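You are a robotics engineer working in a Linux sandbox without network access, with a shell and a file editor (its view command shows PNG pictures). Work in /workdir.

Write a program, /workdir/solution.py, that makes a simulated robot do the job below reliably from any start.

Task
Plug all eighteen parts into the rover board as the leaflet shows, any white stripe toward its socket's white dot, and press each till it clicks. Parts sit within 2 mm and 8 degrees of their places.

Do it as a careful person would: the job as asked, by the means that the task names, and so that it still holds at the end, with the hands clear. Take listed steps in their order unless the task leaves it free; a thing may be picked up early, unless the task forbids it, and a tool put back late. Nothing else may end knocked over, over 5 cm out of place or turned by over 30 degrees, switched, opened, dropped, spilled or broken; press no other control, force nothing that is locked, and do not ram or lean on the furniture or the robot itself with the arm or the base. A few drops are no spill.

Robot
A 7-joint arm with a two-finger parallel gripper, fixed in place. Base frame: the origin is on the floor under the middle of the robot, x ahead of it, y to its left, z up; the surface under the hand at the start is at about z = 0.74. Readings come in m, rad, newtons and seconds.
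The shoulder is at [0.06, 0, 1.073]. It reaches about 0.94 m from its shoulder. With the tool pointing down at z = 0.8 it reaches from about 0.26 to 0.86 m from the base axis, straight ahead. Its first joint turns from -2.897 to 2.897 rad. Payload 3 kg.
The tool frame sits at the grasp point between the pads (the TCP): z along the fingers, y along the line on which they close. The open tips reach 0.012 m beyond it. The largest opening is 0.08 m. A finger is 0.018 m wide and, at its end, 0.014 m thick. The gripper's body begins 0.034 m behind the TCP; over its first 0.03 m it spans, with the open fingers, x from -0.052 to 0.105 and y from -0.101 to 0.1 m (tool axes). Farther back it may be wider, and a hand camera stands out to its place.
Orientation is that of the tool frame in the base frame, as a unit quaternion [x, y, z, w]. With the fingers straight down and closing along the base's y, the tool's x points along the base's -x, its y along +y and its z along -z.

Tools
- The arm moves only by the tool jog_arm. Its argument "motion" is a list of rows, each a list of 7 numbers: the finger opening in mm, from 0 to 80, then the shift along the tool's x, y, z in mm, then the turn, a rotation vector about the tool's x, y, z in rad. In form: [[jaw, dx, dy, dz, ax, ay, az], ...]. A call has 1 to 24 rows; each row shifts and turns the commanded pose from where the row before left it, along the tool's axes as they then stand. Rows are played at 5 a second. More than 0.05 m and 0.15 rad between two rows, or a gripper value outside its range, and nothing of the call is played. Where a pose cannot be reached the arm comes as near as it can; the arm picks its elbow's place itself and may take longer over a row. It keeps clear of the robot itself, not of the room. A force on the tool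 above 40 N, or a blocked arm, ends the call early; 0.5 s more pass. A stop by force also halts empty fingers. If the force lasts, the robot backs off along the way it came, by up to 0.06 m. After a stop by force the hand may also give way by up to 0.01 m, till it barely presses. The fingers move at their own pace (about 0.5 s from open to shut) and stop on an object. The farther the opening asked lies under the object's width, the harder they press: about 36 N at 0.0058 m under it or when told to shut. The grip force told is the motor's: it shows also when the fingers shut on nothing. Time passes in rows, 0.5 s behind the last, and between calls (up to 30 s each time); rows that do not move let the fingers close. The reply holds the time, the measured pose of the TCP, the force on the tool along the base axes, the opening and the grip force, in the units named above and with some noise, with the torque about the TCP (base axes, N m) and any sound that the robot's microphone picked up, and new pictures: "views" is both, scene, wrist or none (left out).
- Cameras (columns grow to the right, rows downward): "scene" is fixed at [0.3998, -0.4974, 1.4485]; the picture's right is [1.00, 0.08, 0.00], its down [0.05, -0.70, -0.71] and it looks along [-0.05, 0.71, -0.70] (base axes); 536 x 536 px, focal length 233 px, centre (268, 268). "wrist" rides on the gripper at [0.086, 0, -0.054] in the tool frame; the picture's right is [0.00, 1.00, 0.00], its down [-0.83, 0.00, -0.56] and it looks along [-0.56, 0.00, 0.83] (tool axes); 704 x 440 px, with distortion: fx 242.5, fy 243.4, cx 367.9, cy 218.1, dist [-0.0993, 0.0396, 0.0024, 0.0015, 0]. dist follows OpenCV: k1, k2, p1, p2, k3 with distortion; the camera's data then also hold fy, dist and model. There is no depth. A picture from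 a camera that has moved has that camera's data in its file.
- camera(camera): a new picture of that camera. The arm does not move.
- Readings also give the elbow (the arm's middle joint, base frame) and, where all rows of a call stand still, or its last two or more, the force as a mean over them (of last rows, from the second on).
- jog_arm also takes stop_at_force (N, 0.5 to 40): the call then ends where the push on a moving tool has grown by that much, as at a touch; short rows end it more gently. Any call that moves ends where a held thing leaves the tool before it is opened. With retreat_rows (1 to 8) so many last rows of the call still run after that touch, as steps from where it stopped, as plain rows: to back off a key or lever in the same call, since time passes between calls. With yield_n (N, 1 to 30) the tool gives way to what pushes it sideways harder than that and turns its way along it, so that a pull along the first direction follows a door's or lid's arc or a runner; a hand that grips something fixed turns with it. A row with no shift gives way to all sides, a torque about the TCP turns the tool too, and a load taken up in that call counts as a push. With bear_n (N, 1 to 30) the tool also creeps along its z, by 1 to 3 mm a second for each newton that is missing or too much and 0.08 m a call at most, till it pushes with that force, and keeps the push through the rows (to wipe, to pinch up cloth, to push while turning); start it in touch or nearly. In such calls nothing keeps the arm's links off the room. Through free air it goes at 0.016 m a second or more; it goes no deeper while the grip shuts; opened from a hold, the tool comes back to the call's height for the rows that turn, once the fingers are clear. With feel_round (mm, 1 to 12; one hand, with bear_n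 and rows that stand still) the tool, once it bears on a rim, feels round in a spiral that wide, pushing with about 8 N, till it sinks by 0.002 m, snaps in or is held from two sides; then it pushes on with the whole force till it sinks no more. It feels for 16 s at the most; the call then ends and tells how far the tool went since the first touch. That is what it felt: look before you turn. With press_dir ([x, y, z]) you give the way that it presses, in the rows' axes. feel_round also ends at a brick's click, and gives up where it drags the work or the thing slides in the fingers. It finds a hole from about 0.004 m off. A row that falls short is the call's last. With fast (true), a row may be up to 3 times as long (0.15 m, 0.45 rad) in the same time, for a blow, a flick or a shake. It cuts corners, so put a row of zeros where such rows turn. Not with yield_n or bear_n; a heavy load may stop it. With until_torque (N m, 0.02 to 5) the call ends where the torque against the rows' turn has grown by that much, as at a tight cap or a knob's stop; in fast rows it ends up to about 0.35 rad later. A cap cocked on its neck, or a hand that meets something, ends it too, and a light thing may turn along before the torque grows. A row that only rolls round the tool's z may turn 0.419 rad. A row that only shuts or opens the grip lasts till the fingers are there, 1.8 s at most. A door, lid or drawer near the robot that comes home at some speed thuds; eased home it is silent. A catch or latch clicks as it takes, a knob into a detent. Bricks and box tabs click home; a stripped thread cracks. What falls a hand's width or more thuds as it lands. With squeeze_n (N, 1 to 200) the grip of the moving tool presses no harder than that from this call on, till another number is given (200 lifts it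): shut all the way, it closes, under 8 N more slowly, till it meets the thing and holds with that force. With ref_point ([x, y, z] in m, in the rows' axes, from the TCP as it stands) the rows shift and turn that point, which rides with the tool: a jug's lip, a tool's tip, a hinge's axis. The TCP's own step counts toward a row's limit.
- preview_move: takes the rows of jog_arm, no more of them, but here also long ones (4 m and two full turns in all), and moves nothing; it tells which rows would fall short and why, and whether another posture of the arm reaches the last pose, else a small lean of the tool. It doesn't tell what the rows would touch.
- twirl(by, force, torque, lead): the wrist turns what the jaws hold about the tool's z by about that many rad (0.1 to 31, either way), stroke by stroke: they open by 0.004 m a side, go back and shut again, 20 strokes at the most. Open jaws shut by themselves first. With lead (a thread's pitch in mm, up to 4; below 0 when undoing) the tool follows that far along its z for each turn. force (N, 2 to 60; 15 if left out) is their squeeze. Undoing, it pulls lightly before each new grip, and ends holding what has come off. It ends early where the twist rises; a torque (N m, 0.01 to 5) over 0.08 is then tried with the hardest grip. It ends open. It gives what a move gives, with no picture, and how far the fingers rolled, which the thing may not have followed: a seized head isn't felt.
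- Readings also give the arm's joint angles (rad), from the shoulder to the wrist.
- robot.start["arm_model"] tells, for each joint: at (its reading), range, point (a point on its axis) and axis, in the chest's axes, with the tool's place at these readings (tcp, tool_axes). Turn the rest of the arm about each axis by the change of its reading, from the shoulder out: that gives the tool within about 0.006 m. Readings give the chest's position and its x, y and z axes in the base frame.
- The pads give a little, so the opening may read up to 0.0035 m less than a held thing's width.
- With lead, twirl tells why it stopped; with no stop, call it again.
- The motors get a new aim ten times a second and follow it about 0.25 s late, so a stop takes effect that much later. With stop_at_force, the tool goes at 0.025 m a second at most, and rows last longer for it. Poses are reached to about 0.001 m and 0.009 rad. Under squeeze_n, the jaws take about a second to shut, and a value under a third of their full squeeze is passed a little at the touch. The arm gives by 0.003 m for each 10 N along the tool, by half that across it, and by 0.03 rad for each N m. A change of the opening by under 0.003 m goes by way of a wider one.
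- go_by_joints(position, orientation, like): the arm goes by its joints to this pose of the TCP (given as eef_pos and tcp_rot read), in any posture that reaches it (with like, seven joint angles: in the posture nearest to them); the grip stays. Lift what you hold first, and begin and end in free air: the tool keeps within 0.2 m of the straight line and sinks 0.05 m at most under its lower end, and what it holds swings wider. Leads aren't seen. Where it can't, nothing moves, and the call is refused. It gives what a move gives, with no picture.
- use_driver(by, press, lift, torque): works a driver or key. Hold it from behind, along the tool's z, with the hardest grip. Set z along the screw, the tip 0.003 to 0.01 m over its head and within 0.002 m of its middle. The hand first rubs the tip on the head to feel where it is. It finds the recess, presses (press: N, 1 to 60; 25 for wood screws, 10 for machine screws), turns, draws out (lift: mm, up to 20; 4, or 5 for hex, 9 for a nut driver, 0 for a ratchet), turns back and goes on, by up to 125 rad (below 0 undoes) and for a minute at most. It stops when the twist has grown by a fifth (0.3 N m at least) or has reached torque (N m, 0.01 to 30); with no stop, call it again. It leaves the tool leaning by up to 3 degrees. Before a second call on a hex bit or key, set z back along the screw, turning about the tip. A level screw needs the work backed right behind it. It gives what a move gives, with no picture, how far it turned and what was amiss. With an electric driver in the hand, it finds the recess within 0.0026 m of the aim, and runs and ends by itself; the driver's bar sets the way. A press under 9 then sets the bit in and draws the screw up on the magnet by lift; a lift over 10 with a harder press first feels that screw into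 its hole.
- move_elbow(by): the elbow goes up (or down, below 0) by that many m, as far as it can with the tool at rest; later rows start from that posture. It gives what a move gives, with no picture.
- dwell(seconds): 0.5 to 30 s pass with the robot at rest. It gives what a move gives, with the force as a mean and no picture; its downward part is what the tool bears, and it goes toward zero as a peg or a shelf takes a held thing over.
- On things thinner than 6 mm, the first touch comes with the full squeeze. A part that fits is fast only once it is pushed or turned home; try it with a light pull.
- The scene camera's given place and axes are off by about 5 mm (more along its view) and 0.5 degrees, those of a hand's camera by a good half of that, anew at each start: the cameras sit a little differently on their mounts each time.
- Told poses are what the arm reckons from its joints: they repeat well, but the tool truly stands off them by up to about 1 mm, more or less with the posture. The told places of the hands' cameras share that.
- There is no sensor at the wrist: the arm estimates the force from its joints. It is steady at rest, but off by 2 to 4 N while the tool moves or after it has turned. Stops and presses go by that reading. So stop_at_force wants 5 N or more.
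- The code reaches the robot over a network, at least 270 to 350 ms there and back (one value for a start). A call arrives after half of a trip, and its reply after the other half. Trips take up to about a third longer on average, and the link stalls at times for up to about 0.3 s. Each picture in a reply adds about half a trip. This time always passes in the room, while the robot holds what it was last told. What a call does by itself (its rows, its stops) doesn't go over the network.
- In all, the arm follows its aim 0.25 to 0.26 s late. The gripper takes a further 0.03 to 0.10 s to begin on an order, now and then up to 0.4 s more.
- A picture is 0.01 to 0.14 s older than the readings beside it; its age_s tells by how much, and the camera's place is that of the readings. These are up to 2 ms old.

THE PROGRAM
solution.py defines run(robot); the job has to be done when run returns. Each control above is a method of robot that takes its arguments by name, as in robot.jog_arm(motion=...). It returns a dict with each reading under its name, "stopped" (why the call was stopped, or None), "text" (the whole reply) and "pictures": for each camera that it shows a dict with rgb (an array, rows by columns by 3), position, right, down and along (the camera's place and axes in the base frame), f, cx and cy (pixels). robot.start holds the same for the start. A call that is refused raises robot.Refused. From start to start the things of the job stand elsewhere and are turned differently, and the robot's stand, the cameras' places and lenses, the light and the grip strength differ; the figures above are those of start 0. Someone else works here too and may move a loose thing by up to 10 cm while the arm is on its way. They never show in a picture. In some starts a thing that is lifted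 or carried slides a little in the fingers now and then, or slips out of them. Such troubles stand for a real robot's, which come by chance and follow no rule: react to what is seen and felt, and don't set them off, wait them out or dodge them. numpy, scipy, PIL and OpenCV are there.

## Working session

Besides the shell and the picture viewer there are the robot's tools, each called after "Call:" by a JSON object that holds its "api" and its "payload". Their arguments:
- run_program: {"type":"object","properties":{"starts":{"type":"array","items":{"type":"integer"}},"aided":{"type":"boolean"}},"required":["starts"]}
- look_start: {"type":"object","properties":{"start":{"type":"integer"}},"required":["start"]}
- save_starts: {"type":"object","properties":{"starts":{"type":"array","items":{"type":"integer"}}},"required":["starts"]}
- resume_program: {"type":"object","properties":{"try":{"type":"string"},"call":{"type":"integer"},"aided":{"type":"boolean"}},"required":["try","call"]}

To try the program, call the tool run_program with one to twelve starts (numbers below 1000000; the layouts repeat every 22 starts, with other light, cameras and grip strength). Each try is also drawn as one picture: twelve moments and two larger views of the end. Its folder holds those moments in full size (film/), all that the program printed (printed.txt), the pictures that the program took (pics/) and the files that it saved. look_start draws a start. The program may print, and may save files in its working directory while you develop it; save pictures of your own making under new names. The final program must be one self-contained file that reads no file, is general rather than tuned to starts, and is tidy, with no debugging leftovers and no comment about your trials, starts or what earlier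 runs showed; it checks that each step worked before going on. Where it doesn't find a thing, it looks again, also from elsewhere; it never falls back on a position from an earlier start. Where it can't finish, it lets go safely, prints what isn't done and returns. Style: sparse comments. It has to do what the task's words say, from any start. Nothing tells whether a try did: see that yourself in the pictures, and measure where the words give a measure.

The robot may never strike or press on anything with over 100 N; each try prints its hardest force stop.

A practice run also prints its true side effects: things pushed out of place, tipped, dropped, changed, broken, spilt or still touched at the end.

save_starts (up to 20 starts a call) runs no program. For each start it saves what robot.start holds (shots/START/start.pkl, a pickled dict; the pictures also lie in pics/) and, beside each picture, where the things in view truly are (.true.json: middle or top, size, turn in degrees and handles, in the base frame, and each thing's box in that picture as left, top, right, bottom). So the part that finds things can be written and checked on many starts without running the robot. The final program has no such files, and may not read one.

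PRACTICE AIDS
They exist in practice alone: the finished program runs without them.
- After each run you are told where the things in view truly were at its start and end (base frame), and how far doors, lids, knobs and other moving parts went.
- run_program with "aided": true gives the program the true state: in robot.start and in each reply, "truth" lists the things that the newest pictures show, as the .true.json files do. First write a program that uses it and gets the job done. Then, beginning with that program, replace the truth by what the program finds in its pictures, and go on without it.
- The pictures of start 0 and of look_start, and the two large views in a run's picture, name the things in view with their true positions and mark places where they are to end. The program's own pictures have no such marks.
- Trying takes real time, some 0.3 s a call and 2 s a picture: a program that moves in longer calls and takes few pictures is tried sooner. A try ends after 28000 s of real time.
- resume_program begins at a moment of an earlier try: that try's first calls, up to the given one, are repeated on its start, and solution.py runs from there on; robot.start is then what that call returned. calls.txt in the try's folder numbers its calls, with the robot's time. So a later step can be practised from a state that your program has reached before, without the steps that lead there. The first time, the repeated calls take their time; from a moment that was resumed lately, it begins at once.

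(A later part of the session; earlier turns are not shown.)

Call:
{"api": "run_program", "payload": {"starts": [3,14,17,5,13,0,1,2], "aided": true}}

```text
start 3: the program ran to its end; ended at 4562 s after 1662 calls; force stops 4, the hardest at 48 N; side effects: rb buzzer on the floor; picture: runs/018_start3/film.png
truly, at the start (base frame, m): controller module middle [0.283, 0.456, 0.756], turned 168.0 degrees; gyro module middle [0.48, 0.313, 0.747], turned 152.0 degrees; radio module middle [0.588, 0.227, 0.752], turned 173.0 degrees; regulator module middle [0.311, 0.241, 0.751], turned -96.0 degrees; motor driver module middle [0.42, 0.375, 0.748], turned -66.0 degrees; motor driver module middle [0.336, 0.302, 0.761], turned 114.0 degrees; relay middle [0.219, 0.411, 0.748], turned -92.0 degrees; terminal plug middle [0.354, 0.478, 0.753], turned 73.0 degrees; terminal plug middle [0.581, 0.342, 0.75], turned -131.0 degrees; terminal plug middle [0.263, 0.318, 0.75], turned -50.0 degrees; terminal plug middle [0.628, 0.252, 0.75], turned 34.0 degrees; brown fuse middle [0.353, 0.15, 0.743], turned -7.0 degrees; red fuse middle [0.511, 0.187, 0.75], turned -61.0 degrees; blue fuse middle [0.383, 0.444, 0.75], turned -62.0 degrees; thumb nut middle [0.676, 0.024, 0.822], turned -58.0 degrees; scrap tray middle [0.536, 0.04, 0.751], turned -58.0 degrees
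truly, at the end (base frame, m): controller module middle [0.378, 0.539, 0.773], turned -58.0 degrees; gyro module middle [0.502, 0.335, 0.747], turned 165.0 degrees; radio module middle [0.431, 0.344, 0.748], turned 29.0 degrees; regulator module middle [0.311, 0.241, 0.751], turned -96.0 degrees; motor driver module middle [0.457, 0.507, 0.776], turned -58.0 degrees; motor driver module middle [0.42, 0.376, 0.748], turned -56.0 degrees; motor driver module middle [0.412, 0.579, 0.775], turned -57.0 degrees; motor driver module middle [0.434, 0.543, 0.775], turned -59.0 degrees; relay middle [0.502, 0.435, 0.775], turned -58.0 degrees; relay middle [0.524, 0.401, 0.775], turned -58.0 degrees; terminal plug middle [0.477, 0.571, 0.775], turned -57.0 degrees; terminal plug middle [0.455, 0.606, 0.774], turned -57.0 degrees; terminal plug middle [0.5, 0.535, 0.774], turned -58.0 degrees; terminal plug middle [0.523, 0.499, 0.773], turned -58.0 degrees; blue fuse middle [0.542, 0.436, 0.773], turned -59.0 degrees; module holder middle [0.219, 0.508, 0.759], turned -29.0 degrees
stopped in row 3: the force on the tool changed by as much a [] [   1.8 -153.2   49. ] [-1.3  0.3  4. ] [ 0.5  0.5  0.4  2.3 -0.3  0.5 -1.4]
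[1649 4533s r4916]  PUT AWAY
[1651 4540s r4922]    ! stopped in row 2: the force on the tool changed by as much a [] [  10.9 -146.9   49.5] [-1.9  0.7  1.9] [ 0.5  0.5  0.4  2.3 -0.2  0.5 -1.1]
[1652 4541s r4923]    ! stopped in row 2: the force on the tool changed by as much a [] [  10.8 -146.6   49.6] [-1.5 -0.2  3.5] [ 0.5  0.5  0.4  2.3 -0.2  0.5 -1.1]
[1655 4545s r4925]  PUT AWAY
[1657 4553s r4932]    ! stopped in row 4: the force on the tool changed by as much a [] [  85.8 -110.7   41.1] [-2.  -1.   1.3] [ 0.3  0.5  0.5  2.3 -0.6  0.6 -2.3]
[1658 4555s r4933]    ! stopped in row 3: the force on the tool changed by as much a [] [  85.6 -109.8   41.3] [-0.3 -0.1  4.1] [ 0.3  0.5  0.5  2.3 -0.6  0.6 -2.3]
Traceback (most recent call last):
  File "solution.py", line 1729, in fill
    self.plug(socket, move.goal)
    ~~~~~~~~~^^^^^^^^^^^^^^^^^^^
  File "solution.py", line 1638, in plug
    raise Trouble("it does not go in")
<run_path>.Trouble: it does not go in

During handling of the above exception, another exception occurred:

Traceback (most recent call last):
  File "solution.py", line 1869, in work
    try: _work(s)
         ~~~~~^^^
  File "solution.py", line 1754, in work
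    self.fill(socket)
    ~~~~~~~~~^^^^^^^^
  File "solution.py", line 1797, in g
    r=f(self,*a,**k)
  File "solution.py", line 1737, in fill
    self.recover()
    ~~~~~~~~~~~~^^
  File "solution.py", line 1698, in recover
    raise RuntimeError("the arm can't get free")
RuntimeError: the arm can't get free
stopped: the arm can't get free
[1658 4555s r4933] end rss 304 cpu 1690
final MOTOR 1 [83.   0.4  0.4] tilt 1 | MOTOR 2 [41.   0.4  0.4] tilt 1 | MOTOR 3 [-1.   0.4  0.4] tilt 1 | MOTOR 4 [-0.3  0.7 -0.6] tilt 0 | 7.5 A  | 10 A  | 15 A  | DRIVE 1 [ 175.1 -101.   -27.1] tilt 99 | DRIVE 2 [ 133.1 -101.   -27.1] tilt 99 | DRIVE 3 [  91.1 -101.   -27.1] tilt 99 | DRIVE 4 [  49.1 -101.   -27.1] tilt 99 | K1 [-1.3 -0.1  0.4] tilt 1 | K2 [-0.8  0.4  0.4] tilt 1 | MCU [0.7 0.2 0.6] tilt 0 | GYRO [180.4  -3.3 -24.8] tilt 169 | RADIO [ 69.7 -60.2  -1.5] tilt 1 | 5 V  | BUZZER 
[1659 4556s r4933]    ! stopped in row 3: the force on the tool changed by as much a [] [  85.9 -109.7   41.2] [ 0.1 -0.7  2.4] [ 0.3  0.5  0.5  2.3 -0.6  0.6 -2.3]
[1659 4556s r4933]  let go 69.1/-1 49.8/2 41.1/1 41.3/4 41.2/2
not done: DRIVE 4, GYRO, RADIO, 5 V, BUZZER

start 14: the program ran to its end; ended at 1557 s after 718 calls; force stops 0; side effects: none; picture: runs/018_start14/film.png
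truly, at the start (base frame, m): controller module middle [0.489, 0.193, 0.755], turned 80.0 degrees; gyro module middle [0.319, 0.487, 0.755], turned -55.0 degrees; radio module middle [0.754, 0.287, 0.752], turned 131.0 degrees; regulator module middle [0.431, 0.342, 0.758], turned 134.0 degrees; buzzer module middle [0.449, 0.74, 0.749], turned -124.0 degrees; motor driver module middle [0.258, 0.719, 0.751], turned 98.0 degrees; motor driver module middle [0.666, 0.338, 0.751], turned 151.0 degrees; motor driver module middle [0.215, 0.6, 0.751], turned 148.0 degrees; motor driver module middle [0.533, 0.388, 0.751], turned 33.0 degrees; relay middle [0.296, 0.442, 0.751], turned 162.0 degrees; relay middle [0.376, 0.726, 0.751], turned 179.0 degrees; terminal plug middle [0.462, 0.68, 0.75], turned 36.0 degrees; terminal plug middle [0.351, 0.363, 0.75], turned -143.0 degrees; terminal plug middle [0.177, 0.666, 0.75], turned -13.0 degrees; terminal plug middle [0.62, 0.198, 0.75], turned -8.0 degrees; brown fuse middle [0.388, 0.658, 0.75], turned 86.0 degrees
truly, at the end (base frame, m): controller module middle [0.483, 0.575, 0.773], turned -57.0 degrees; gyro module middle [0.514, 0.526, 0.773], turned -58.0 degrees; radio module middle [0.541, 0.484, 0.776], turned -56.0 degrees; regulator module middle [0.566, 0.444, 0.774], turned -58.0 degrees; buzzer module middle [0.588, 0.41, 0.773], turned 121.0 degrees; motor driver module middle [0.54, 0.579, 0.775], turned -58.0 degrees; motor driver module middle [0.563, 0.543, 0.776], turned -57.0 degrees; motor driver module middle [0.585, 0.507, 0.775], turned -59.0 degrees; motor driver module middle [0.518, 0.614, 0.776], turned -57.0 degrees; relay middle [0.609, 0.471, 0.775], turned -58.0 degrees; relay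 middle [0.63, 0.436, 0.775], turned -58.0 degrees; terminal plug middle [0.583, 0.606, 0.773], turned -58.0 degrees; terminal plug middle [0.606, 0.57, 0.774], turned -59.0 degrees; terminal plug middle [0.628, 0.535, 0.774], turned -58.0 degrees; terminal plug middle [0.561, 0.641, 0.773], turned -57.0 degrees; brown fuse middle [0.66, 0.503, 0.774], turned 123.0 degrees
ro [-103. -236.   16.] tilt 1 fit 0.82 truth d[ 1.3 -0.6 -0.7] tilt 0 3
[613 1333s r1486]  plan PLUG c0.0 axy slant 0 pick 1 goal 0 lv1 hold 0.58 -> [-32. -50.  32.] tilt 0 
[623 1356s r1499]  picked w 15.9/16.6
[624 1359s r1503]  hold fit 0.42 [ 0.  -0.2  0.7 -3.7  0.1  0.2] w 15.9 truth d[ 0.8 -0.5 -0.1] tilt 3
[641 1384s r1519]  press True 7.9/0 7.0/1 5.7/3 5.1/4 4.7/6 4.2/7 3.8/9 3.4/10 3.1/11 3.1/11 0.9/10* 0.8/6 0.8/3 0.8/-0 xy [-0.3 -0.2]
[643 1387s r1521]  seated GYRO True 1 [ 0.8  0.2  2.2  1.5 -0.4  0. ] truth d[ 0.4 -0.9  1.1] tilt 1
[643 1387s r1521] ==== RADIO
[646 1399s r1531]  inspect [298.  26.  12.] radio [298.  26.  12.] tilt 1 fit 0.57 truth d[ 0.8 -0.2 -0.4] tilt 0 2
[647 1399s r1532]  plan PLUG c0.0 axy slant 0 pick 1 goal 0 lv1 hold 0.57 -> [ 17. -50.  36.] tilt 0 
[655 1418s r1541]  picked w 15.9/16.3
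[657 1426s r1547]  hold fit 0.32 [-0.  -0.4 -0.7  1.4 -0.   1.9] w 15.9 truth d[-0.6 -0.8 -0.9] tilt 0
[674 1451s r1562]  press True 7.6/0 6.9/1 6.2/3 6.1/5 5.9/7 5.7/9 5.4/9 3.9/10 3.9/9 2.4/8 1.6/8* 0.9/8 0.8/4 0.8/1 xy [ 1.2 -0.3]
[676 1455s r1565]  seated RADIO True 1 [ 0.3  0.5  0.5 -0.5  0.2  0.7] truth d[ 1.3 -0.3  0.5] tilt 1
[676 1455s r1565] ==== 5 V
[679 1466s r1575]  inspect [  79. -218.   17.] regulator [  79. -218.   18.] tilt 1 fit 0.65 truth d[ 1.  -1.   0.3] tilt 0 1
[680 1466s r1577]  plan PLUG c0.0 axy slant 0 pick 1 goal 0 lv1 hold 0.56 -> [ 65. -50.  34.] tilt 0 
[689 1487s r1586]  holder rise 2.0
[690 1489s r1587]  picked w 16.6/17.2
[692 1496s r1593]  hold fit 0.34 [ 0.  -0.2 -1.3  0.3 -1.1 -0.5] w 16.6 truth d[-0.1 -0.7 -0.6] tilt 1
[708 1520s r1608]  press True 7.9/0 6.8/1 6.3/2 6.0/4 5.7/7 5.3/8 4.5/7 4.2/8 3.8/9 3.7/9 1.2/7* 1.2/4 1.2/1 xy [1.  0.4]
[710 1524s r1611]  seated 5 V True 1 [ 1.5  0.5  1.6  1.3 -1.  -0.4] truth d[ 0.5 -0.4 -0.2] tilt 1
[716 1547s r1626]  seated 15 A True 3 [ 0.2  0.2 -0.5 -6.3  1.6  0.5] 
[717 1555s r1633] end rss 262 cpu 202
final MOTOR 1 [ 0.9 -1.  -0.7] tilt 2 | MOTOR 2 [ 0.2 -1.  -0.7] tilt 3 | MOTOR 3 [ 1.  -0.6  0.3] tilt 2 | MOTOR 4 [ 0.3 -0.5  0.3] tilt 1 | 7.5 A [ 0.4 -0.2  0.9] tilt 1 | 10 A  | 15 A  | DRIVE 1 [ 1.  -0.8  0.9] tilt 1 | DRIVE 2 [ 0.3 -0.7 -0.1] tilt 0 | DRIVE 3 [ 1.  -0.3  0.9] tilt 1 | DRIVE 4 [ 1.2 -0.8 -0.1] tilt 2 | K1 [0.5 0.4 0.4] tilt 1 | K2 [ 1.3 -0.4  0.4] tilt 2 | MCU [ 1.4 -1.2  0.6] tilt 2 | GYRO [ 0.4 -0.9  1.1] tilt 1 | RADIO [ 1.3 -0.3  0.5] tilt 1 | 5 V [ 0.5 -0.4 -0.2] tilt 1 | BUZZER [1.  0.2 0.4] tilt 6
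all eighteen parts are plugged in

start 17: the program ran to its end; ended at 3187 s after 2254 calls; force stops 0; side effects: none; picture: runs/018_start17/film.png
truly, at the start (base frame, m): controller module middle [0.256, 0.544, 0.756], turned -42.0 degrees; gyro module middle [0.149, 0.717, 0.755], turned -70.0 degrees; radio module middle [0.374, 0.216, 0.752], turned -100.0 degrees; regulator module middle [0.449, 0.283, 0.751], turned -137.0 degrees; buzzer module middle [0.304, 0.585, 0.749], turned 78.0 degrees; motor driver module middle [0.27, 0.816, 0.751], turned 125.0 degrees; motor driver module middle [0.136, 0.542, 0.748], turned -63.0 degrees; motor driver module middle [0.539, 0.452, 0.751], turned 96.0 degrees; motor driver module middle [0.479, 0.316, 0.751], turned 163.0 degrees; relay middle [0.074, 0.71, 0.751], turned 40.0 degrees; relay middle [0.267, 0.745, 0.751], turned 96.0 degrees; terminal plug middle [0.344, 0.547, 0.751], turned 18.0 degrees; terminal plug middle [0.523, 0.372, 0.75], turned 67.0 degrees; terminal plug middle [0.11, 0.565, 0.746], turned 115.0 degrees; terminal plug middle [0.317, 0.296, 0.75], turned -66.0 degrees; red fuse middle [0.414, 0.462, 0.758], turned 147.0 degrees
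truly, at the end (base frame, m): controller module middle [0.342, 0.646, 0.773], turned -58.0 degrees; gyro module middle [0.373, 0.597, 0.772], turned -58.0 degrees; radio module middle [0.4, 0.555, 0.777], turned -60.0 degrees; regulator module middle [0.425, 0.515, 0.775], turned -58.0 degrees; buzzer module middle [0.446, 0.481, 0.773], turned 124.0 degrees; motor driver module middle [0.27, 0.816, 0.751], turned 125.0 degrees; motor driver module middle [0.421, 0.614, 0.776], turned -59.0 degrees; motor driver module middle [0.376, 0.684, 0.776], turned -58.0 degrees; motor driver module middle [0.398, 0.65, 0.776], turned -59.0 degrees; relay middle [0.489, 0.507, 0.775], turned -58.0 degrees; relay middle [0.467, 0.541, 0.776], turned -57.0 degrees; terminal plug middle [0.464, 0.641, 0.773], turned -58.0 degrees; terminal plug middle [0.42, 0.712, 0.774], turned -58.0 degrees; terminal plug middle [0.487, 0.605, 0.774], turned -58.0 degrees; terminal plug middle [0.442, 0.677, 0.774], turned -58.0 degrees; brown fuse middle [0.518, 0.574, 0.773], turned -57.0 degrees
review no
[2191 3099s r3764]    preview no
[2192 3099s r3765]    preview no
[2193 3099s r3767]    preview no
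[2194 3099s r3767]    preview no
[2195 3099s r3769]    preview no
[2196 3099s r3769]    preview no
[2197 3099s r3770]    preview no
[2198 3099s r3772]    preview no
[2199 3099s r3774]    preview no
[2200 3099s r3775]    preview no
[2201 3099s r3777]    preview no
[2202 3099s r3778]    preview no
[2203 3099s r3778]    preview no
[2204 3099s r3780]    preview no
[2205 3099s r3780]    preview no
[2206 3099s r3781]    preview no
[2207 3099s r3782]    preview no
DRIVE 4: no way to grip it
[2210 3116s r3784]    preview no
[2211 3119s r3785]  GO BY JOINTS [1.737, 0.698, -0.473, 1.644, 0.017, 0.651, 0.972]
[2215 3131s r3795]  inspect [-273.  -20.   11.] motor driver [-273.  -21.   12.] tilt 1 fit 0.44 truth d[ 1.3  1.5 -0.6] tilt 0 1
[2216 3131s r3797]    preview no
[2217 3131s r3798]    preview no
[2218 3131s r3801]    preview no
[2219 3131s r3803]    preview no
[2220 3131s r3803]    preview no
[2221 3131s r3805]    preview no
[2222 3131s r3806]    preview no
[2223 3131s r3807]    preview no
[2224 3131s r3808]    preview no
[2225 3131s r3808]    preview no
[2226 3131s r3809]    preview no
[2227 3131s r3810]    preview no
[2228 3131s r3812]    preview no
[2229 3131s r3812]    preview no
[2230 3131s r3814]    preview no
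[2231 3131s r3815]    preview no
[2232 3131s r3816]    preview no
[2233 3131s r3817]    preview no
[2234 3131s r3818]    preview no
[2235 3131s r3819]    preview no
[2236 3131s r3821]    preview no
[2237 3131s r3823]    preview no
[2238 3131s r3823]    preview no
[2239 3131s r3824]    preview no
[2240 3131s r3825]    preview no
[2241 3131s r3825]    preview no
[2242 3131s r3827]    preview no
DRIVE 4: no way to grip it
[2251 3173s r3845]  seated 7.5 A True 3 [-0.1  0.3 -0.4  6.7  0.6  0.8] truth d[-0.   0.6 -0.1] tilt 4
[2251 3173s r3845]  seated 10 A True 3 [ 0.8  0.4 -0.8  6.2 -1.5  0.5] 
[2253 3185s r3855] end rss 275 cpu 486
final MOTOR 1 [1.  1.2 0.3] tilt 1 | MOTOR 2 [0.3 1.1 0.3] tilt 2 | MOTOR 3 [ 0.5  0.5 -0.7] tilt 1 | MOTOR 4 [1.2 0.7 0.3] tilt 1 | 7.5 A [-0.   0.6 -0.1] tilt 4 | 10 A  | 15 A  | DRIVE 1 [1.1 0.  0.9] tilt 5 | DRIVE 2 [-0.4  0.5  0.9] tilt 5 | DRIVE 3 [0.4 0.7 0.9] tilt 4 | DRIVE 4 [-41.6   0.7   0.9] tilt 4 | K1 [0.6 0.6 1.4] tilt 2 | K2 [1.1 1.1 0.4] tilt 1 | MCU [1.1 1.  0.6] tilt 1 | GYRO [0.1 1.  0.1] tilt 1 | RADIO [1.  1.4 1.5] tilt 3 | 5 V [0.2 1.2 0.8] tilt 0 | BUZZER [0.2 0.8 0.4] tilt 1
not done: DRIVE 4

start 5: the program ran to its end; ended at 2641 s after 1119 calls; force stops 0; side effects: none; picture: runs/018_start5/film.png
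truly, at the start (base frame, m): controller module middle [0.301, 0.466, 0.755], turned 39.0 degrees; gyro module middle [0.468, 0.163, 0.748], turned 165.0 degrees; radio module middle [0.371, 0.631, 0.753], turned 30.0 degrees; regulator module middle [0.467, 0.363, 0.758], turned -64.0 degrees; buzzer module middle [0.64, 0.393, 0.749], turned -53.0 degrees; motor driver module middle [0.19, 0.719, 0.751], turned 27.0 degrees; motor driver module middle [0.361, 0.484, 0.758], turned -100.0 degrees; motor driver module middle [0.467, 0.464, 0.75], turned 40.0 degrees; motor driver module middle [0.61, 0.226, 0.751], turned -82.0 degrees; relay middle [0.24, 0.525, 0.751], turned 175.0 degrees; relay middle [0.679, 0.348, 0.751], turned 42.0 degrees; terminal plug middle [0.207, 0.66, 0.748], turned -119.0 degrees; terminal plug middle [0.386, 0.669, 0.746], turned -141.0 degrees; terminal plug middle [0.282, 0.777, 0.75], turned 123.0 degrees; terminal plug middle [0.55, 0.192, 0.75], turned -30.0 degrees; brown fuse middle [0.25, 0.565, 0.757], turned -116.0 degrees
truly, at the end (base frame, m): controller module middle [0.448, 0.611, 0.773], turned -57.0 degrees; gyro module middle [0.479, 0.561, 0.773], turned -57.0 degrees; radio module middle [0.505, 0.52, 0.777], turned -58.0 degrees; regulator module middle [0.531, 0.479, 0.776], turned -57.0 degrees; buzzer module middle [0.552, 0.445, 0.773], turned -58.0 degrees; motor driver module middle [0.505, 0.614, 0.776], turned -57.0 degrees; motor driver module middle [0.482, 0.65, 0.776], turned -58.0 degrees; motor driver module middle [0.55, 0.543, 0.775], turned -58.0 degrees; motor driver module middle [0.527, 0.578, 0.775], turned -59.0 degrees; relay middle [0.595, 0.472, 0.775], turned -58.0 degrees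; relay middle [0.573, 0.506, 0.775], turned -58.0 degrees; terminal plug middle [0.593, 0.57, 0.774], turned -59.0 degrees; terminal plug middle [0.571, 0.606, 0.774], turned -58.0 degrees; terminal plug middle [0.548, 0.641, 0.774], turned -57.0 degrees; terminal plug middle [0.525, 0.676, 0.774], turned -58.0 degrees; brown fuse middle [0.625, 0.539, 0.773], turned 122.0 degrees
th d[ 0.5 -0.1  1.2] tilt 2
[1023 2421s r2227] ==== RADIO
[1026 2432s r2238]  inspect [-149. -105.   13.] radio [-149. -105.   13.] tilt 63 fit 0.59 truth d[ 0.4  0.4 -0.4] tilt 63 2
[1027 2432s r2241]  plan move c2.7 axy slant 45 pick 18c goal 45 lv1 hold 0.61 -> [ -79. -179.   19.] tilt 0 
[1036 2457s r2256]  picked w 16.1/16.3
[1038 2465s r2266]  hold fit 0.20 [-0.1  0.2 -1.9 -1.3  0.5 -0.3] w 16.1 truth d[ 1.4  0.3 -1. ] tilt 1
[1044 2475s r2275]  let go 31.5/1 27.9/-0 27.2/-0 27.2/3 27.2/6
[1050 2495s r2292]  inspect [ -79. -178.   20.] radio [ -79. -179.   19.] tilt 1 fit 0.44 truth d[ 0.9  0.1 -0.4] tilt 0 2
[1051 2495s r2293]  plan PLUG c0.0 axy slant 0 pick 1 goal 0 lv1 hold 0.57 -> [ 17. -50.  35.] tilt 0 
[1061 2516s r2306]  picked w 15.8/16.3
[1062 2519s r2310]  hold fit 0.28 [ 0.   0.2 -0.5  0.3 -0.4  0.2] w 15.8 truth d[-0.2  0.4 -0.1] tilt 1
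[1077 2542s r2327]  press True 7.3/0 6.8/1 5.9/2 5.4/4 5.1/6 4.7/8 4.6/9 4.2/10 3.5/9 1.9/8* 1.7/4 1.7/1 xy [ 0.7 -0.3]
[1079 2546s r2331]  seated RADIO True 1 [-0.5  0.3  1.2  0.   0.8 -0.7] truth d[0.  0.2 1.5] tilt 0
[1079 2546s r2331] ==== 5 V
[1083 2561s r2344]  inspect [ 129. -166.   18.] regulator [ 128. -166.   18.] tilt 0 fit 0.64 truth d[1.4 0.3 0.4] tilt 0 1
[1084 2561s r2346]  plan PLUG c0.0 axy slant 0 pick 0 goal 0 lv1 hold 0.56 -> [ 65. -50.  34.] tilt 0 
[1093 2580s r2359]  picked w 16.7/17.2
[1094 2583s r2362]  hold fit 0.33 [ 0.  -0.1 -0.3 -0.5 -1.4  0.7] w 16.7 truth d[ 1.  -0.6  0.4] tilt 1
[1109 2605s r2379]  press True 7.0/0 6.2/1 5.7/2 5.2/5 4.8/6 3.9/8 3.5/9 3.4/10 2.7/11 1.3/10* 1.3/5 1.3/2 xy [-0.1 -0.3]
[1111 2609s r2382]  seated 5 V True 1 [ 0.3  0.5  1.5  0.7 -0.3  0.9] truth d[0.6 0.4 1.9] tilt 1
[1117 2633s r2402]  seated DRIVE 3 True 3 [-0.5 -1.2 -0.3 -6.7  1.  -0.6] truth d[ 0.6 -0.4 -0.1] tilt 3
[1117 2633s r2403]  seated BUZZER True 3 [-0.3  0.4  1.  -0.5 -6.1  0. ] truth d[0.5 0.2 0.4] tilt 5
[1118 2639s r2407] end rss 283 cpu 340
final MOTOR 1 [ 0.4 -1.   0.4] tilt 3 | MOTOR 2 [ 0.3 -0.1  0.4] tilt 2 | MOTOR 3 [0.2 0.8 0.4] tilt 0 | MOTOR 4 [0.4 0.3 0.4] tilt 1 | 7.5 A [-0.4  1.2 -0. ] tilt 0 | 10 A  | 15 A  | DRIVE 1 [-0.4 -0.3  0.9] tilt 1 | DRIVE 2 [0.4 0.1 0.9] tilt 3 | DRIVE 3 [ 0.6 -0.4 -0.1] tilt 3 | DRIVE 4 [ 0.4  0.5 -0.1] tilt 0 | K1 [-0.   0.4  0.4] tilt 0 | K2 [0.5 1.  0.4] tilt 1 | MCU [0.6 0.2 0.6] tilt 0 | GYRO [ 0.5 -0.1  1.2] tilt 2 | RADIO [0.  0.2 1.5] tilt 0 | 5 V [0.6 0.4 1.9] tilt 1 | BUZZER [0.5 0.2 0.4] tilt 5
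all eighteen parts are plugged in

start 13: the program ran to its end; ended at 2456 s after 1050 calls; force stops 2, the hardest at 40 N; side effects: none; picture: runs/018_start13/film.png
truly, at the start (base frame, m): controller module middle [0.478, 0.217, 0.756], turned 61.0 degrees; gyro module middle [0.652, 0.224, 0.748], turned -19.0 degrees; radio module middle [0.533, 0.145, 0.759], turned 147.0 degrees; regulator module middle [0.544, -0.115, 0.749], turned -90.0 degrees; buzzer module middle [0.426, 0.072, 0.749], turned -83.0 degrees; motor driver module middle [0.581, 0.074, 0.748], turned 58.0 degrees; motor driver module middle [0.478, -0.051, 0.758], turned 30.0 degrees; motor driver module middle [0.649, -0.203, 0.751], turned -67.0 degrees; motor driver module middle [0.572, 0.034, 0.748], turned -81.0 degrees; relay middle [0.529, 0.357, 0.751], turned -28.0 degrees; relay middle [0.692, 0.227, 0.751], turned 16.0 degrees; terminal plug middle [0.705, 0.284, 0.75], turned 22.0 degrees; terminal plug middle [0.608, -0.333, 0.75], turned -10.0 degrees; terminal plug middle [0.543, 0.398, 0.75], turned 91.0 degrees; terminal plug middle [0.498, 0.055, 0.757], turned -127.0 degrees; brown fuse middle [0.605, 0.175, 0.743], turned 114.0 degrees
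truly, at the end (base frame, m): controller module middle [0.648, 0.114, 0.774], turned -103.0 degrees; gyro module middle [0.635, 0.057, 0.773], turned -102.0 degrees; radio module middle [0.625, 0.01, 0.777], turned -104.0 degrees; regulator module middle [0.614, -0.037, 0.776], turned -101.0 degrees; buzzer module middle [0.605, -0.076, 0.773], turned 79.0 degrees; motor driver module middle [0.682, 0.036, 0.776], turned -103.0 degrees; motor driver module middle [0.691, 0.077, 0.775], turned -103.0 degrees; motor driver module middle [0.7, 0.118, 0.776], turned -102.0 degrees; motor driver module middle [0.673, -0.005, 0.775], turned -102.0 degrees; relay middle [0.654, -0.087, 0.775], turned -103.0 degrees; relay middle [0.663, -0.048, 0.775], turned -103.0 degrees; terminal plug middle [0.741, 0.066, 0.774], turned -103.0 degrees; terminal plug middle [0.722, -0.017, 0.773], turned -104.0 degrees; terminal plug middle [0.732, 0.024, 0.774], turned -103.0 degrees; terminal plug middle [0.75, 0.107, 0.774], turned -103.0 degrees; brown fuse middle [0.722, -0.061, 0.773], turned 77.0 degrees
0.1  0.4  0.4 -1.  -0.7] truth d[-0.7  1.   1.5] tilt 2
[952 2207s r2123] ==== 5 V
[956 2223s r2133]  inspect [ 157. -101.    9.] regulator [ 157. -101.    9.] tilt 126 fit 0.62 truth d[-0.6  1.1 -0.5] tilt 126 2
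[957 2223s r2138]  plan move c19.2 axx slant 120 pick 6 goal 30c lv1 hold 0.68 -> [284. -14.   9.] tilt 90 
[967 2250s r2149]  picked w 22.1/22.5
[969 2256s r2155]  hold fit 0.26 [ 0.1  0.3 -1.4  0.1 -0.6  0.8] w 22.1 truth d[-1.6 -0.  -0.3] tilt 90
[976 2267s r2162]  let go 17.4/1 15.7/0 15.8/-0 15.5/4 15.5/8
[981 2284s r2178]  inspect [285. -14.   9.] regulator [286. -14.   9.] tilt 81 fit 0.64 truth d[-1.1  0.7  0.3] tilt 82 2
[982 2284s r2182]  plan move c3.0 axx slant 30 pick 51 goal 30c lv1 hold 0.77 -> [254.  49.  11.] tilt 0 
[984 2298s r2188]  DOUBT
[988 2317s r2205]  inspect [286. -14.   9.] regulator [286. -14.   9.] tilt 81 fit 0.47 truth d[-1.   0.6  0.3] tilt 82 2
[989 2317s r2208]  plan move c2.8 axx slant 35 pick 46 goal 35c lv1 hold 0.72 -> [269.   1.  11.] tilt 0 
[998 2339s r2222]  picked w 22.1/22.5
[1000 2346s r2230]  hold fit 0.31 [ 0.1 -0.2 -0.1  0.6  2.1  1.6] w 22.1 truth d[ 0.2 -0.5  0.5] tilt 1
[1008 2359s r2242]  let go 22.6/-0 20.7/1 20.3/-0 20.5/3 20.4/5
[1014 2379s r2258]  inspect [269.   1.  10.] regulator [269.  -0.  11.] tilt 1 fit 0.70 truth d[-0.8  0.3 -0.1] tilt 0 2
[1015 2379s r2259]  plan PLUG c0.0 axy slant 0 pick 1 goal 0 lv1 hold 0.56 -> [ 65. -50.  34.] tilt 0 
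[1024 2396s r2270]  picked w 16.6/17.2
[1025 2399s r2275]  hold fit 0.38 [0.  0.5 1.  0.8 0.  1.6] w 16.6 truth d[0.3 0.9 0.8] tilt 1
[1040 2421s r2292]  press True 7.3/0 6.0/1 5.3/2 4.3/4 3.8/7 3.7/8 3.6/8 3.3/9 2.1/10 2.1/10 0.6/9* 0.5/2 xy [-0.7 -0.1]
[1042 2425s r2296]  seated 5 V True 1 [ 1.1  0.5  1.6 -0.5 -0.1  2.1] truth d[-0.4  0.7  1.9] tilt 1
[1048 2448s r2314]  seated 7.5 A True 3 [-0.6  0.5 -0.6  6.1  1.1  0.1] truth d[-1.   0.5 -0. ] tilt 4
[1049 2454s r2320] end rss 289 cpu 362
final MOTOR 1 [-1.1  0.3  0.4] tilt 1 | MOTOR 2 [-1.1  0.6  0.4] tilt 1 | MOTOR 3 [-0.1  1.2  0.4] tilt 1 | MOTOR 4 [ 0.1  0.6 -0.6] tilt 0 | 7.5 A [-1.   0.5 -0. ] tilt 4 | 10 A  | 15 A  | DRIVE 1 [-0.7  0.1  0.9] tilt 0 | DRIVE 2 [-0.7  0.5 -0.1] tilt 2 | DRIVE 3 [-0.7  0.8  0.9] tilt 1 | DRIVE 4 [-0.8  1.1 -0.1] tilt 0 | K1 [-0.6  0.9  0.4] tilt 2 | K2 [-0.6  0.8  0.4] tilt 1 | MCU [0.8 0.3 1.6] tilt 1 | GYRO [0.2 0.3 1.2] tilt 1 | RADIO [-0.7  1.   1.5] tilt 2 | 5 V [-0.4  0.7  1.9] tilt 1 | BUZZER [-0.4  0.6  0.4] tilt 4
all eighteen parts are plugged in

start 0: the program ran to its end; ended at 2163 s after 1054 calls; force stops 0; side effects: none; picture: runs/018_start0/film.png
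truly, at the start (base frame, m): controller module middle [0.492, 0.401, 0.754], turned 1.0 degrees; gyro module middle [0.253, 0.823, 0.748], turned 128.0 degrees; radio module middle [0.643, 0.351, 0.752], turned 15.0 degrees; regulator module middle [0.495, 0.221, 0.751], turned -6.0 degrees; buzzer module middle [0.404, 0.44, 0.755], turned 5.0 degrees; motor driver module middle [0.181, 0.601, 0.748], turned -50.0 degrees; motor driver module middle [0.29, 0.76, 0.75], turned 41.0 degrees; motor driver module middle [0.263, 0.626, 0.758], turned -99.0 degrees; motor driver module middle [0.361, 0.465, 0.758], turned -134.0 degrees; relay middle [0.221, 0.524, 0.751], turned 13.0 degrees; relay middle [0.361, 0.31, 0.751], turned -67.0 degrees; terminal plug middle [0.47, 0.457, 0.75], turned 167.0 degrees; terminal plug middle [0.131, 0.713, 0.75], turned 96.0 degrees; terminal plug middle [0.437, 0.349, 0.757], turned 24.0 degrees; brown fuse middle [0.416, 0.766, 0.75], turned -4.0 degrees; red fuse middle [0.665, 0.402, 0.75], turned -66.0 degrees
truly, at the end (base frame, m): controller module middle [0.413, 0.646, 0.773], turned -59.0 degrees; gyro module middle [0.444, 0.596, 0.773], turned -57.0 degrees; radio module middle [0.47, 0.555, 0.776], turned -57.0 degrees; regulator module middle [0.496, 0.515, 0.776], turned -58.0 degrees; buzzer module middle [0.518, 0.48, 0.773], turned -59.0 degrees; motor driver module middle [0.515, 0.578, 0.775], turned -59.0 degrees; motor driver module middle [0.492, 0.613, 0.775], turned -58.0 degrees; motor driver module middle [0.47, 0.649, 0.776], turned -58.0 degrees; motor driver module middle [0.447, 0.684, 0.776], turned -59.0 degrees; relay middle [0.538, 0.541, 0.776], turned -59.0 degrees; relay middle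 [0.56, 0.507, 0.776], turned -59.0 degrees; terminal plug middle [0.558, 0.605, 0.774], turned -58.0 degrees; terminal plug middle [0.535, 0.641, 0.774], turned -58.0 degrees; terminal plug middle [0.513, 0.676, 0.774], turned -56.0 degrees; terminal plug middle [0.49, 0.712, 0.773], turned -59.0 degrees; brown fuse middle [0.59, 0.574, 0.774], turned -58.0 degrees
4] tilt 4
[950 1937s r1944]  let go 23.4/-0 21.6/0 21.6/-0 20.7/2 20.7/4
[955 1957s r1959]  inspect [-289. -215.    9.] gyro [-289. -215.    9.] tilt 1 fit 0.85 truth d[-1.4 -0.3 -0.6] tilt 0 3
[956 1957s r1960]  plan PLUG c0.0 axy slant 0 pick 1 goal 0 lv1 hold 0.58 -> [-32. -50.  32.] tilt 0 
[964 1974s r1967]  picked w 15.7/16.6
[965 1978s r1971]  hold fit 0.33 [ 0.  -0.1  0.2 -0.7 -0.6  0.2] w 15.7 truth d[-0.5 -0.6  0.4] tilt 1
[980 2001s r1987]  press True 7.5/0 6.1/1 5.7/2 5.0/5 4.6/6 3.7/7 3.0/9 3.0/9 2.4/11 0.4/8* 0.3/5 0.3/1 xy [-0.  0.]
[982 2004s r1989]  seated GYRO True 1 [0.8 0.2 1.6 0.1 0.2 0.4] truth d[-0.6 -0.2  1.2] tilt 1
[982 2004s r1989] ==== RADIO
[986 2020s r1999]  inspect [282. -12.  12.] radio [282. -12.  12.] tilt 0 fit 0.65 truth d[-1.3 -0.1 -0.2] tilt 0 2
[987 2020s r2000]  plan PLUG c0.0 axy slant 0 pick 0 goal 0 lv1 hold 0.57 -> [ 17. -50.  35.] tilt 0 
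[996 2037s r2008]  picked w 15.7/16.3
[997 2041s r2012]  hold fit 0.30 [ 0.  -0.1  0.7 -1.1  0.2  0.9] w 15.7 truth d[-0.  -0.   1.4] tilt 0
[1013 2065s r2028]  press True 7.6/0 6.4/0 5.4/2 4.4/4 4.3/5 3.5/7 3.1/8 3.1/8 2.3/10 2.2/10 -0.1/9* -0.1/4 -0.1/1 xy [-0.2  0.2]
[1015 2069s r2030]  seated RADIO True 1 [-0.2  0.4  0.2  1.5 -0.2  0.6] truth d[-1.   0.   0.6] tilt 1
[1015 2069s r2030] ==== 5 V
[1019 2085s r2039]  inspect [ 313. -207.   10.] regulator [ 313. -206.   11.] tilt 1 fit 0.75 truth d[-1.2  0.   0.1] tilt 0 1
[1020 2085s r2040]  plan PLUG c0.0 axy slant 0 pick 1 goal 0 lv1 hold 0.56 -> [ 65. -50.  34.] tilt 0 
[1028 2101s r2047]  picked w 16.8/17.2
[1029 2105s r2050]  hold fit 0.26 [ 0.  -0.4  0.1 -0.8 -1.4  0.1] w 16.8 truth d[-1.2 -0.3 -0.3] tilt 1
[1044 2127s r2061]  press True 7.3/0 6.8/0 5.2/2 4.9/4 4.8/5 4.9/7 4.4/9 4.1/9 3.0/9 1.2/8* 1.1/3 1.1/2 xy [0.2 0.2]
[1046 2131s r2063]  seated 5 V True 1 [ 0.4  0.7  1.9 -0.5 -1.7  0.5] truth d[-1.3  0.8  1.9] tilt 1
[1053 2161s r2081] end rss 280 cpu 281
final MOTOR 1 [-1.4 -0.6 -0.6] tilt 1 | MOTOR 2 [-0.7 -0.2  0.4] tilt 3 | MOTOR 3 [-1.3 -0.2  0.4] tilt 1 | MOTOR 4 [-0.6  0.2  0.4] tilt 2 | 7.5 A [-1.3  1.   1. ] tilt 0 | 10 A  | 15 A  | DRIVE 1 [-0.5 -0.9  1. ] tilt 2 | DRIVE 2 [-0.7  0.   1. ] tilt 1 | DRIVE 3 [-0.5 -0.5 -0. ] tilt 1 | DRIVE 4 [-0.6  0.4 -0. ] tilt 2 | K1 [-1.   0.2  1.5] tilt 2 | K2 [-0.5  0.8  1.5] tilt 1 | MCU [-0.4  0.1  0.7] tilt 1 | GYRO [-0.6 -0.2  1.2] tilt 1 | RADIO [-1.   0.   0.6] tilt 1 | 5 V [-1.3  0.8  1.9] tilt 1 | BUZZER [-0.   0.8  0.5] tilt 1
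all eighteen parts are plugged in

start 1: the program ran to its end; ended at 2131 s after 918 calls; force stops 3, the hardest at 40 N; side effects: none; picture: runs/018_start1/film.png
truly, at the start (base frame, m): gyro module middle [0.453, 0.295, 0.755], turned -18.0 degrees; radio module middle [0.565, 0.225, 0.752], turned 133.0 degrees; regulator module middle [0.429, 0.232, 0.758], turned 142.0 degrees; buzzer module middle [0.368, 0.622, 0.749], turned -63.0 degrees; motor driver module middle [0.34, 0.57, 0.749], turned -47.0 degrees; motor driver module middle [0.634, 0.17, 0.751], turned 108.0 degrees; motor driver module middle [0.374, 0.206, 0.758], turned -119.0 degrees; relay middle [0.542, 0.285, 0.75], turned 157.0 degrees; relay middle [0.485, 0.103, 0.751], turned 137.0 degrees; terminal plug middle [0.423, 0.182, 0.753], turned -149.0 degrees; terminal plug middle [0.422, 0.34, 0.757], turned 109.0 degrees; red fuse middle [0.367, 0.334, 0.757], turned 25.0 degrees; blue fuse middle [0.327, 0.422, 0.757], turned 143.0 degrees; thumb nut middle [0.712, -0.011, 0.822], turned -58.0 degrees; scrap tray middle [0.572, 0.004, 0.751], turned -58.0 degrees; red bridge middle [0.761, -0.089, 0.81], turned -58.0 degrees
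truly, at the end (base frame, m): controller module middle [0.413, 0.505, 0.773], turned -58.0 degrees; gyro module middle [0.444, 0.455, 0.772], turned -57.0 degrees; radio module middle [0.47, 0.414, 0.777], turned -57.0 degrees; regulator module middle [0.496, 0.373, 0.775], turned -58.0 degrees; buzzer module middle [0.517, 0.339, 0.773], turned -59.0 degrees; motor driver module middle [0.514, 0.437, 0.776], turned -58.0 degrees; motor driver module middle [0.491, 0.472, 0.775], turned -60.0 degrees; motor driver module middle [0.447, 0.544, 0.776], turned -58.0 degrees; motor driver module middle [0.469, 0.508, 0.775], turned -59.0 degrees; relay middle [0.559, 0.366, 0.776], turned -58.0 degrees; relay middle [0.538, 0.4, 0.775], turned -58.0 degrees; terminal plug middle [0.513, 0.535, 0.774], turned -57.0 degrees; terminal plug middle [0.558, 0.464, 0.774], turned -58.0 degrees; terminal plug middle [0.535, 0.5, 0.774], turned -58.0 degrees; terminal plug middle [0.49, 0.57, 0.774], turned -58.0 degrees; brown fuse middle [0.59, 0.432, 0.774], turned 122.0 degrees
th d[-0.2  0.6 -0.3] tilt 0 3
[808 1875s r1833]  plan PLUG c0.0 axy slant 0 pick 1 goal 0 lv1 hold 0.58 -> [-32. -50.  32.] tilt 0 
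[818 1898s r1843]  picked w 16.0/16.6
[819 1901s r1847]  hold fit 0.41 [ 0.   0.8  1.2  0.3 -0.5  0.8] w 16.0 truth d[1.6 0.6 1.2] tilt 0
[836 1927s r1863]  press True 7.5/0 6.1/-0 5.0/1 4.1/3 3.9/5 3.5/8 2.8/8 2.7/8 2.0/9 1.6/10 1.4/11 -0.9/9* -1.0/3 -1.1/0 xy [-0.8 -0.1]
[838 1931s r1865]  seated GYRO False 1 [ 1.8  0.4  1.5 -0.6 -1.8  0.6] truth d[0.1 0.8 0.2] tilt 1
[842 1946s r1873] ==== RADIO
[846 1964s r1885]  inspect [226. -70.  12.] radio [227. -70.  12.] tilt 0 fit 0.58 truth d[0.5 0.8 0. ] tilt 0 2
[847 1964s r1886]  plan PLUG c0.0 axy slant 0 pick 0 goal 0 lv1 hold 0.57 -> [ 17. -50.  35.] tilt 0 
[857 1989s r1898]  picked w 16.0/16.3
[859 1997s r1905]  hold fit 0.30 [0.  0.6 0.3 1.3 0.3 0.6] w 16.0 truth d[0.2 0.1 1. ] tilt 1
[874 2020s r1922]  press True 7.3/0 6.4/1 5.4/1 5.2/3 4.7/4 3.5/7 3.5/8 3.0/9 2.8/10 0.7/8* 0.7/3 0.7/1 xy [0.  0.1]
[876 2024s r1924]  seated RADIO True 1 [-0.1  0.1  1.1  0.4  0.4 -0.2] truth d[-0.4  1.1  1.5] tilt 0
[876 2024s r1924] ==== 5 V
[880 2040s r1936]  inspect [ 148. -182.   18.] regulator [ 148. -181.   18.] tilt 1 fit 0.70 truth d[0.6 1.1 0.2] tilt 0 1
[881 2040s r1937]  plan PLUG c0.0 axy slant 0 pick 1 goal 0 lv1 hold 0.56 -> [ 65. -50.  34.] tilt 0 
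[891 2065s r1948]  picked w 16.7/17.2
[893 2072s r1954]  hold fit 0.30 [-0.   0.7 -0.9 -0.7 -1.4  0.2] w 16.7 truth d[-0.8  1.1 -0.2] tilt 1
[908 2095s r1970]  press True 7.6/0 6.7/2 6.2/4 5.9/6 5.6/8 5.4/8 4.7/10 3.6/9 3.3/9 1.8/8* 1.7/4 1.7/1 xy [ 0.8 -0.1]
[910 2099s r1972]  seated 5 V True 1 [ 0.4  0.4  1.4  1.  -0.8 -0.5] truth d[0.2 1.3 0.9] tilt 1
[916 2123s r1987]  seated 7.5 A True 3 [-0.5  1.   0.1  4.6  1.8  2.7] truth d[0.2 1.5 1. ] tilt 0
[916 2123s r1990]  seated BUZZER True 3 [ 0.   0.4  0.5 -0.   5.1 -2.1] truth d[0.1 1.  0.4] tilt 5
[917 2129s r1994] end rss 285 cpu 252
final MOTOR 1 [ 0.1 -0.1  0.4] tilt 1 | MOTOR 2 [-0.   0.8  0.4] tilt 2 | MOTOR 3 [-0.7  0.8  0.4] tilt 0 | MOTOR 4 [0.  1.2 0.4] tilt 2 | 7.5 A [0.2 1.5 1. ] tilt 0 | 10 A  | 15 A  | DRIVE 1 [-0.7  0.7  0.9] tilt 1 | DRIVE 2 [-0.5  0.2 -0.1] tilt 3 | DRIVE 3 [-0.4 -0.3 -0.1] tilt 5 | DRIVE 4 [-0.5  0.5  0.9] tilt 6 | K1 [-0.4  1.2  0.4] tilt 0 | K2 [-0.4  0.9  1.4] tilt 1 | MCU [0.2 1.1 0.6] tilt 0 | GYRO [0.1 0.8 0.2] tilt 1 | RADIO [-0.4  1.1  1.5] tilt 0 | 5 V [0.2 1.3 0.9] tilt 1 | BUZZER [0.1 1.  0.4] tilt 5
all eighteen parts are plugged in

start 2: the program ran to its end; ended at 756 s after 338 calls; force stops 0; side effects: none; picture: runs/018_start2/film.png
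truly, at the start (base frame, m): controller module middle [0.651, 0.278, 0.749], turned -53.0 degrees; gyro module middle [0.333, 0.293, 0.75], turned 20.0 degrees; radio module middle [0.564, 0.337, 0.752], turned -77.0 degrees; regulator module middle [0.465, 0.375, 0.751], turned -173.0 degrees; buzzer module middle [0.213, 0.436, 0.749], turned 36.0 degrees; motor driver module middle [0.195, 0.796, 0.751], turned 176.0 degrees; motor driver module middle [0.551, 0.268, 0.751], turned 22.0 degrees; motor driver module middle [0.384, 0.364, 0.758], turned 164.0 degrees; motor driver module middle [0.414, 0.163, 0.751], turned 24.0 degrees; relay middle [0.161, 0.528, 0.751], turned -99.0 degrees; relay middle [0.348, 0.727, 0.751], turned -15.0 degrees; terminal plug middle [0.271, 0.766, 0.75], turned -103.0 degrees; terminal plug middle [0.202, 0.646, 0.757], turned 25.0 degrees; terminal plug middle [0.156, 0.746, 0.75], turned -81.0 degrees; terminal plug middle [0.195, 0.475, 0.75], turned 160.0 degrees; brown fuse middle [0.262, 0.561, 0.757], turned -49.0 degrees
truly, at the end (base frame, m): controller module middle [0.651, 0.278, 0.749], turned -53.0 degrees; radio module middle [0.564, 0.337, 0.752], turned -77.0 degrees; regulator module middle [0.465, 0.375, 0.751], turned -173.0 degrees; buzzer module middle [0.213, 0.436, 0.749], turned 36.0 degrees; motor driver module middle [0.198, 0.799, 0.751], turned 175.0 degrees; motor driver module middle [0.551, 0.268, 0.751], turned 22.0 degrees; motor driver module middle [0.412, 0.649, 0.776], turned -57.0 degrees; motor driver module middle [0.414, 0.163, 0.751], turned 24.0 degrees; relay middle [0.161, 0.528, 0.751], turned -99.0 degrees; relay middle [0.348, 0.727, 0.751], turned -15.0 degrees;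 terminal plug middle [0.477, 0.641, 0.774], turned -58.0 degrees; terminal plug middle [0.5, 0.606, 0.774], turned -59.0 degrees; terminal plug middle [0.523, 0.57, 0.774], turned -58.0 degrees; terminal plug middle [0.455, 0.676, 0.774], turned -58.0 degrees; module holder middle [0.31, 0.464, 0.747], turned -58.0 degrees; storage box middle [0.571, 0.99, 0.79], turned -56.0 degrees
-0.3  0.6  0.1  1.2  1.3] w 15.2 truth d[ 0.3 -0.6  1.2] tilt 1
[307 685s r1002]  press True 7.7/0 6.2/1 5.1/2 4.2/3 4.0/5 3.7/7 3.6/9 3.3/10 3.1/10 2.2/10 1.8/11 1.8/11 -0.0/11* -0.2/5 -0.2/3 -0.2/2 xy [-1.  -0.4]
[309 688s r1005]  seated DRIVE 1 True 1 [ 0.   0.1  1.3 -0.2  3.   0.9] truth d[-0.7 -0.2  0.9] tilt 1
[309 688s r1005] ==== DRIVE 2
[312 698s r1015]  inspect [-345. -106.   12.] motor driver [-345. -106.   11.] tilt 0 fit 0.56 truth d[-0.3 -0.2 -0.2] tilt 0 10
[313 698s r1019]  plan move c4.3 axx slant 40 pick 40 goal 40 lv1 hold 0.61 -> [ -34. -182.   18.] tilt 0 
[322 724s r1031]  picked w 20.2/20.6
DRIVE 2: no free way
[325 727s r1034]  PUT AWAY
[328 732s r1040]  PUT AWAY
[331 737s r1045]  PUT AWAY
[334 742s r1050]  PUT AWAY
Traceback (most recent call last):
  File "solution.py", line 1727, in fill
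    self.set_down(move.goal, type(move.grip) is Grips)
    ~~~~~~~~~~~~~^^^^^^^^^^^^^^^^^^^^^^^^^^^^^^^^^^^^^
  File "solution.py", line 1576, in set_down
    self.travel(shifted(goal @ inv(self.held), 24 * EZ), look=True)
    ~~~~~~~~~~~^^^^^^^^^^^^^^^^^^^^^^^^^^^^^^^^^^^^^^^^^^^^^^^^^^^^
  File "solution.py", line 1345, in travel
    raise Trouble("no free way")
<run_path>.Trouble: no free way

During handling of the above exception, another exception occurred:

Traceback (most recent call last):
  File "solution.py", line 1869, in work
    try: _work(s)
         ~~~~~^^^
  File "solution.py", line 1754, in work
    self.fill(socket)
    ~~~~~~~~~^^^^^^^^
  File "solution.py", line 1797, in g
    r=f(self,*a,**k)
  File "solution.py", line 1737, in fill
    self.recover()
    ~~~~~~~~~~~~^^
  File "solution.py", line 1698, in recover
    raise RuntimeError("the arm can't get free")
RuntimeError: the arm can't get free
stopped: the arm can't get free
[334 742s r1051] end rss 265 cpu 164
final MOTOR 1 [-0.7 -0.4  0.3] tilt 1 | MOTOR 2 [-1.3 -0.4  0.3] tilt 1 | MOTOR 3 [-1.4  0.5  0.3] tilt 1 | MOTOR 4 [-0.7  0.8  0.3] tilt 1 | 7.5 A  | 10 A  | 15 A  | DRIVE 1 [-0.7 -0.2  0.9] tilt 1 | DRIVE 2 [-42.7  -0.2   0.9] tilt 1 | DRIVE 3 [-84.7  -0.2   0.9] tilt 1 | DRIVE 4 [-126.7   -0.2    0.9] tilt 1 | K1 [-270.8  -12.9  -23.6] tilt 0 | K2 [-310.8  -12.9  -23.6] tilt 0 | MCU [426.6  54.9 -23.4] tilt 0 | GYRO  | RADIO [222.4  12.6 -23.5] tilt 0 | 5 V [ 89.5 -51.  -23.2] tilt 79 | BUZZER [-136.2 -232.   -23.6] tilt 0
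[335 749s r1056]  let go 78.1/-1 85.9/-1 85.9/-1 94.2/-1 17.3/9
not done: DRIVE 2, DRIVE 3, DRIVE 4, K1, K2, MCU, GYRO, RADIO, 5 V, BUZZER
```

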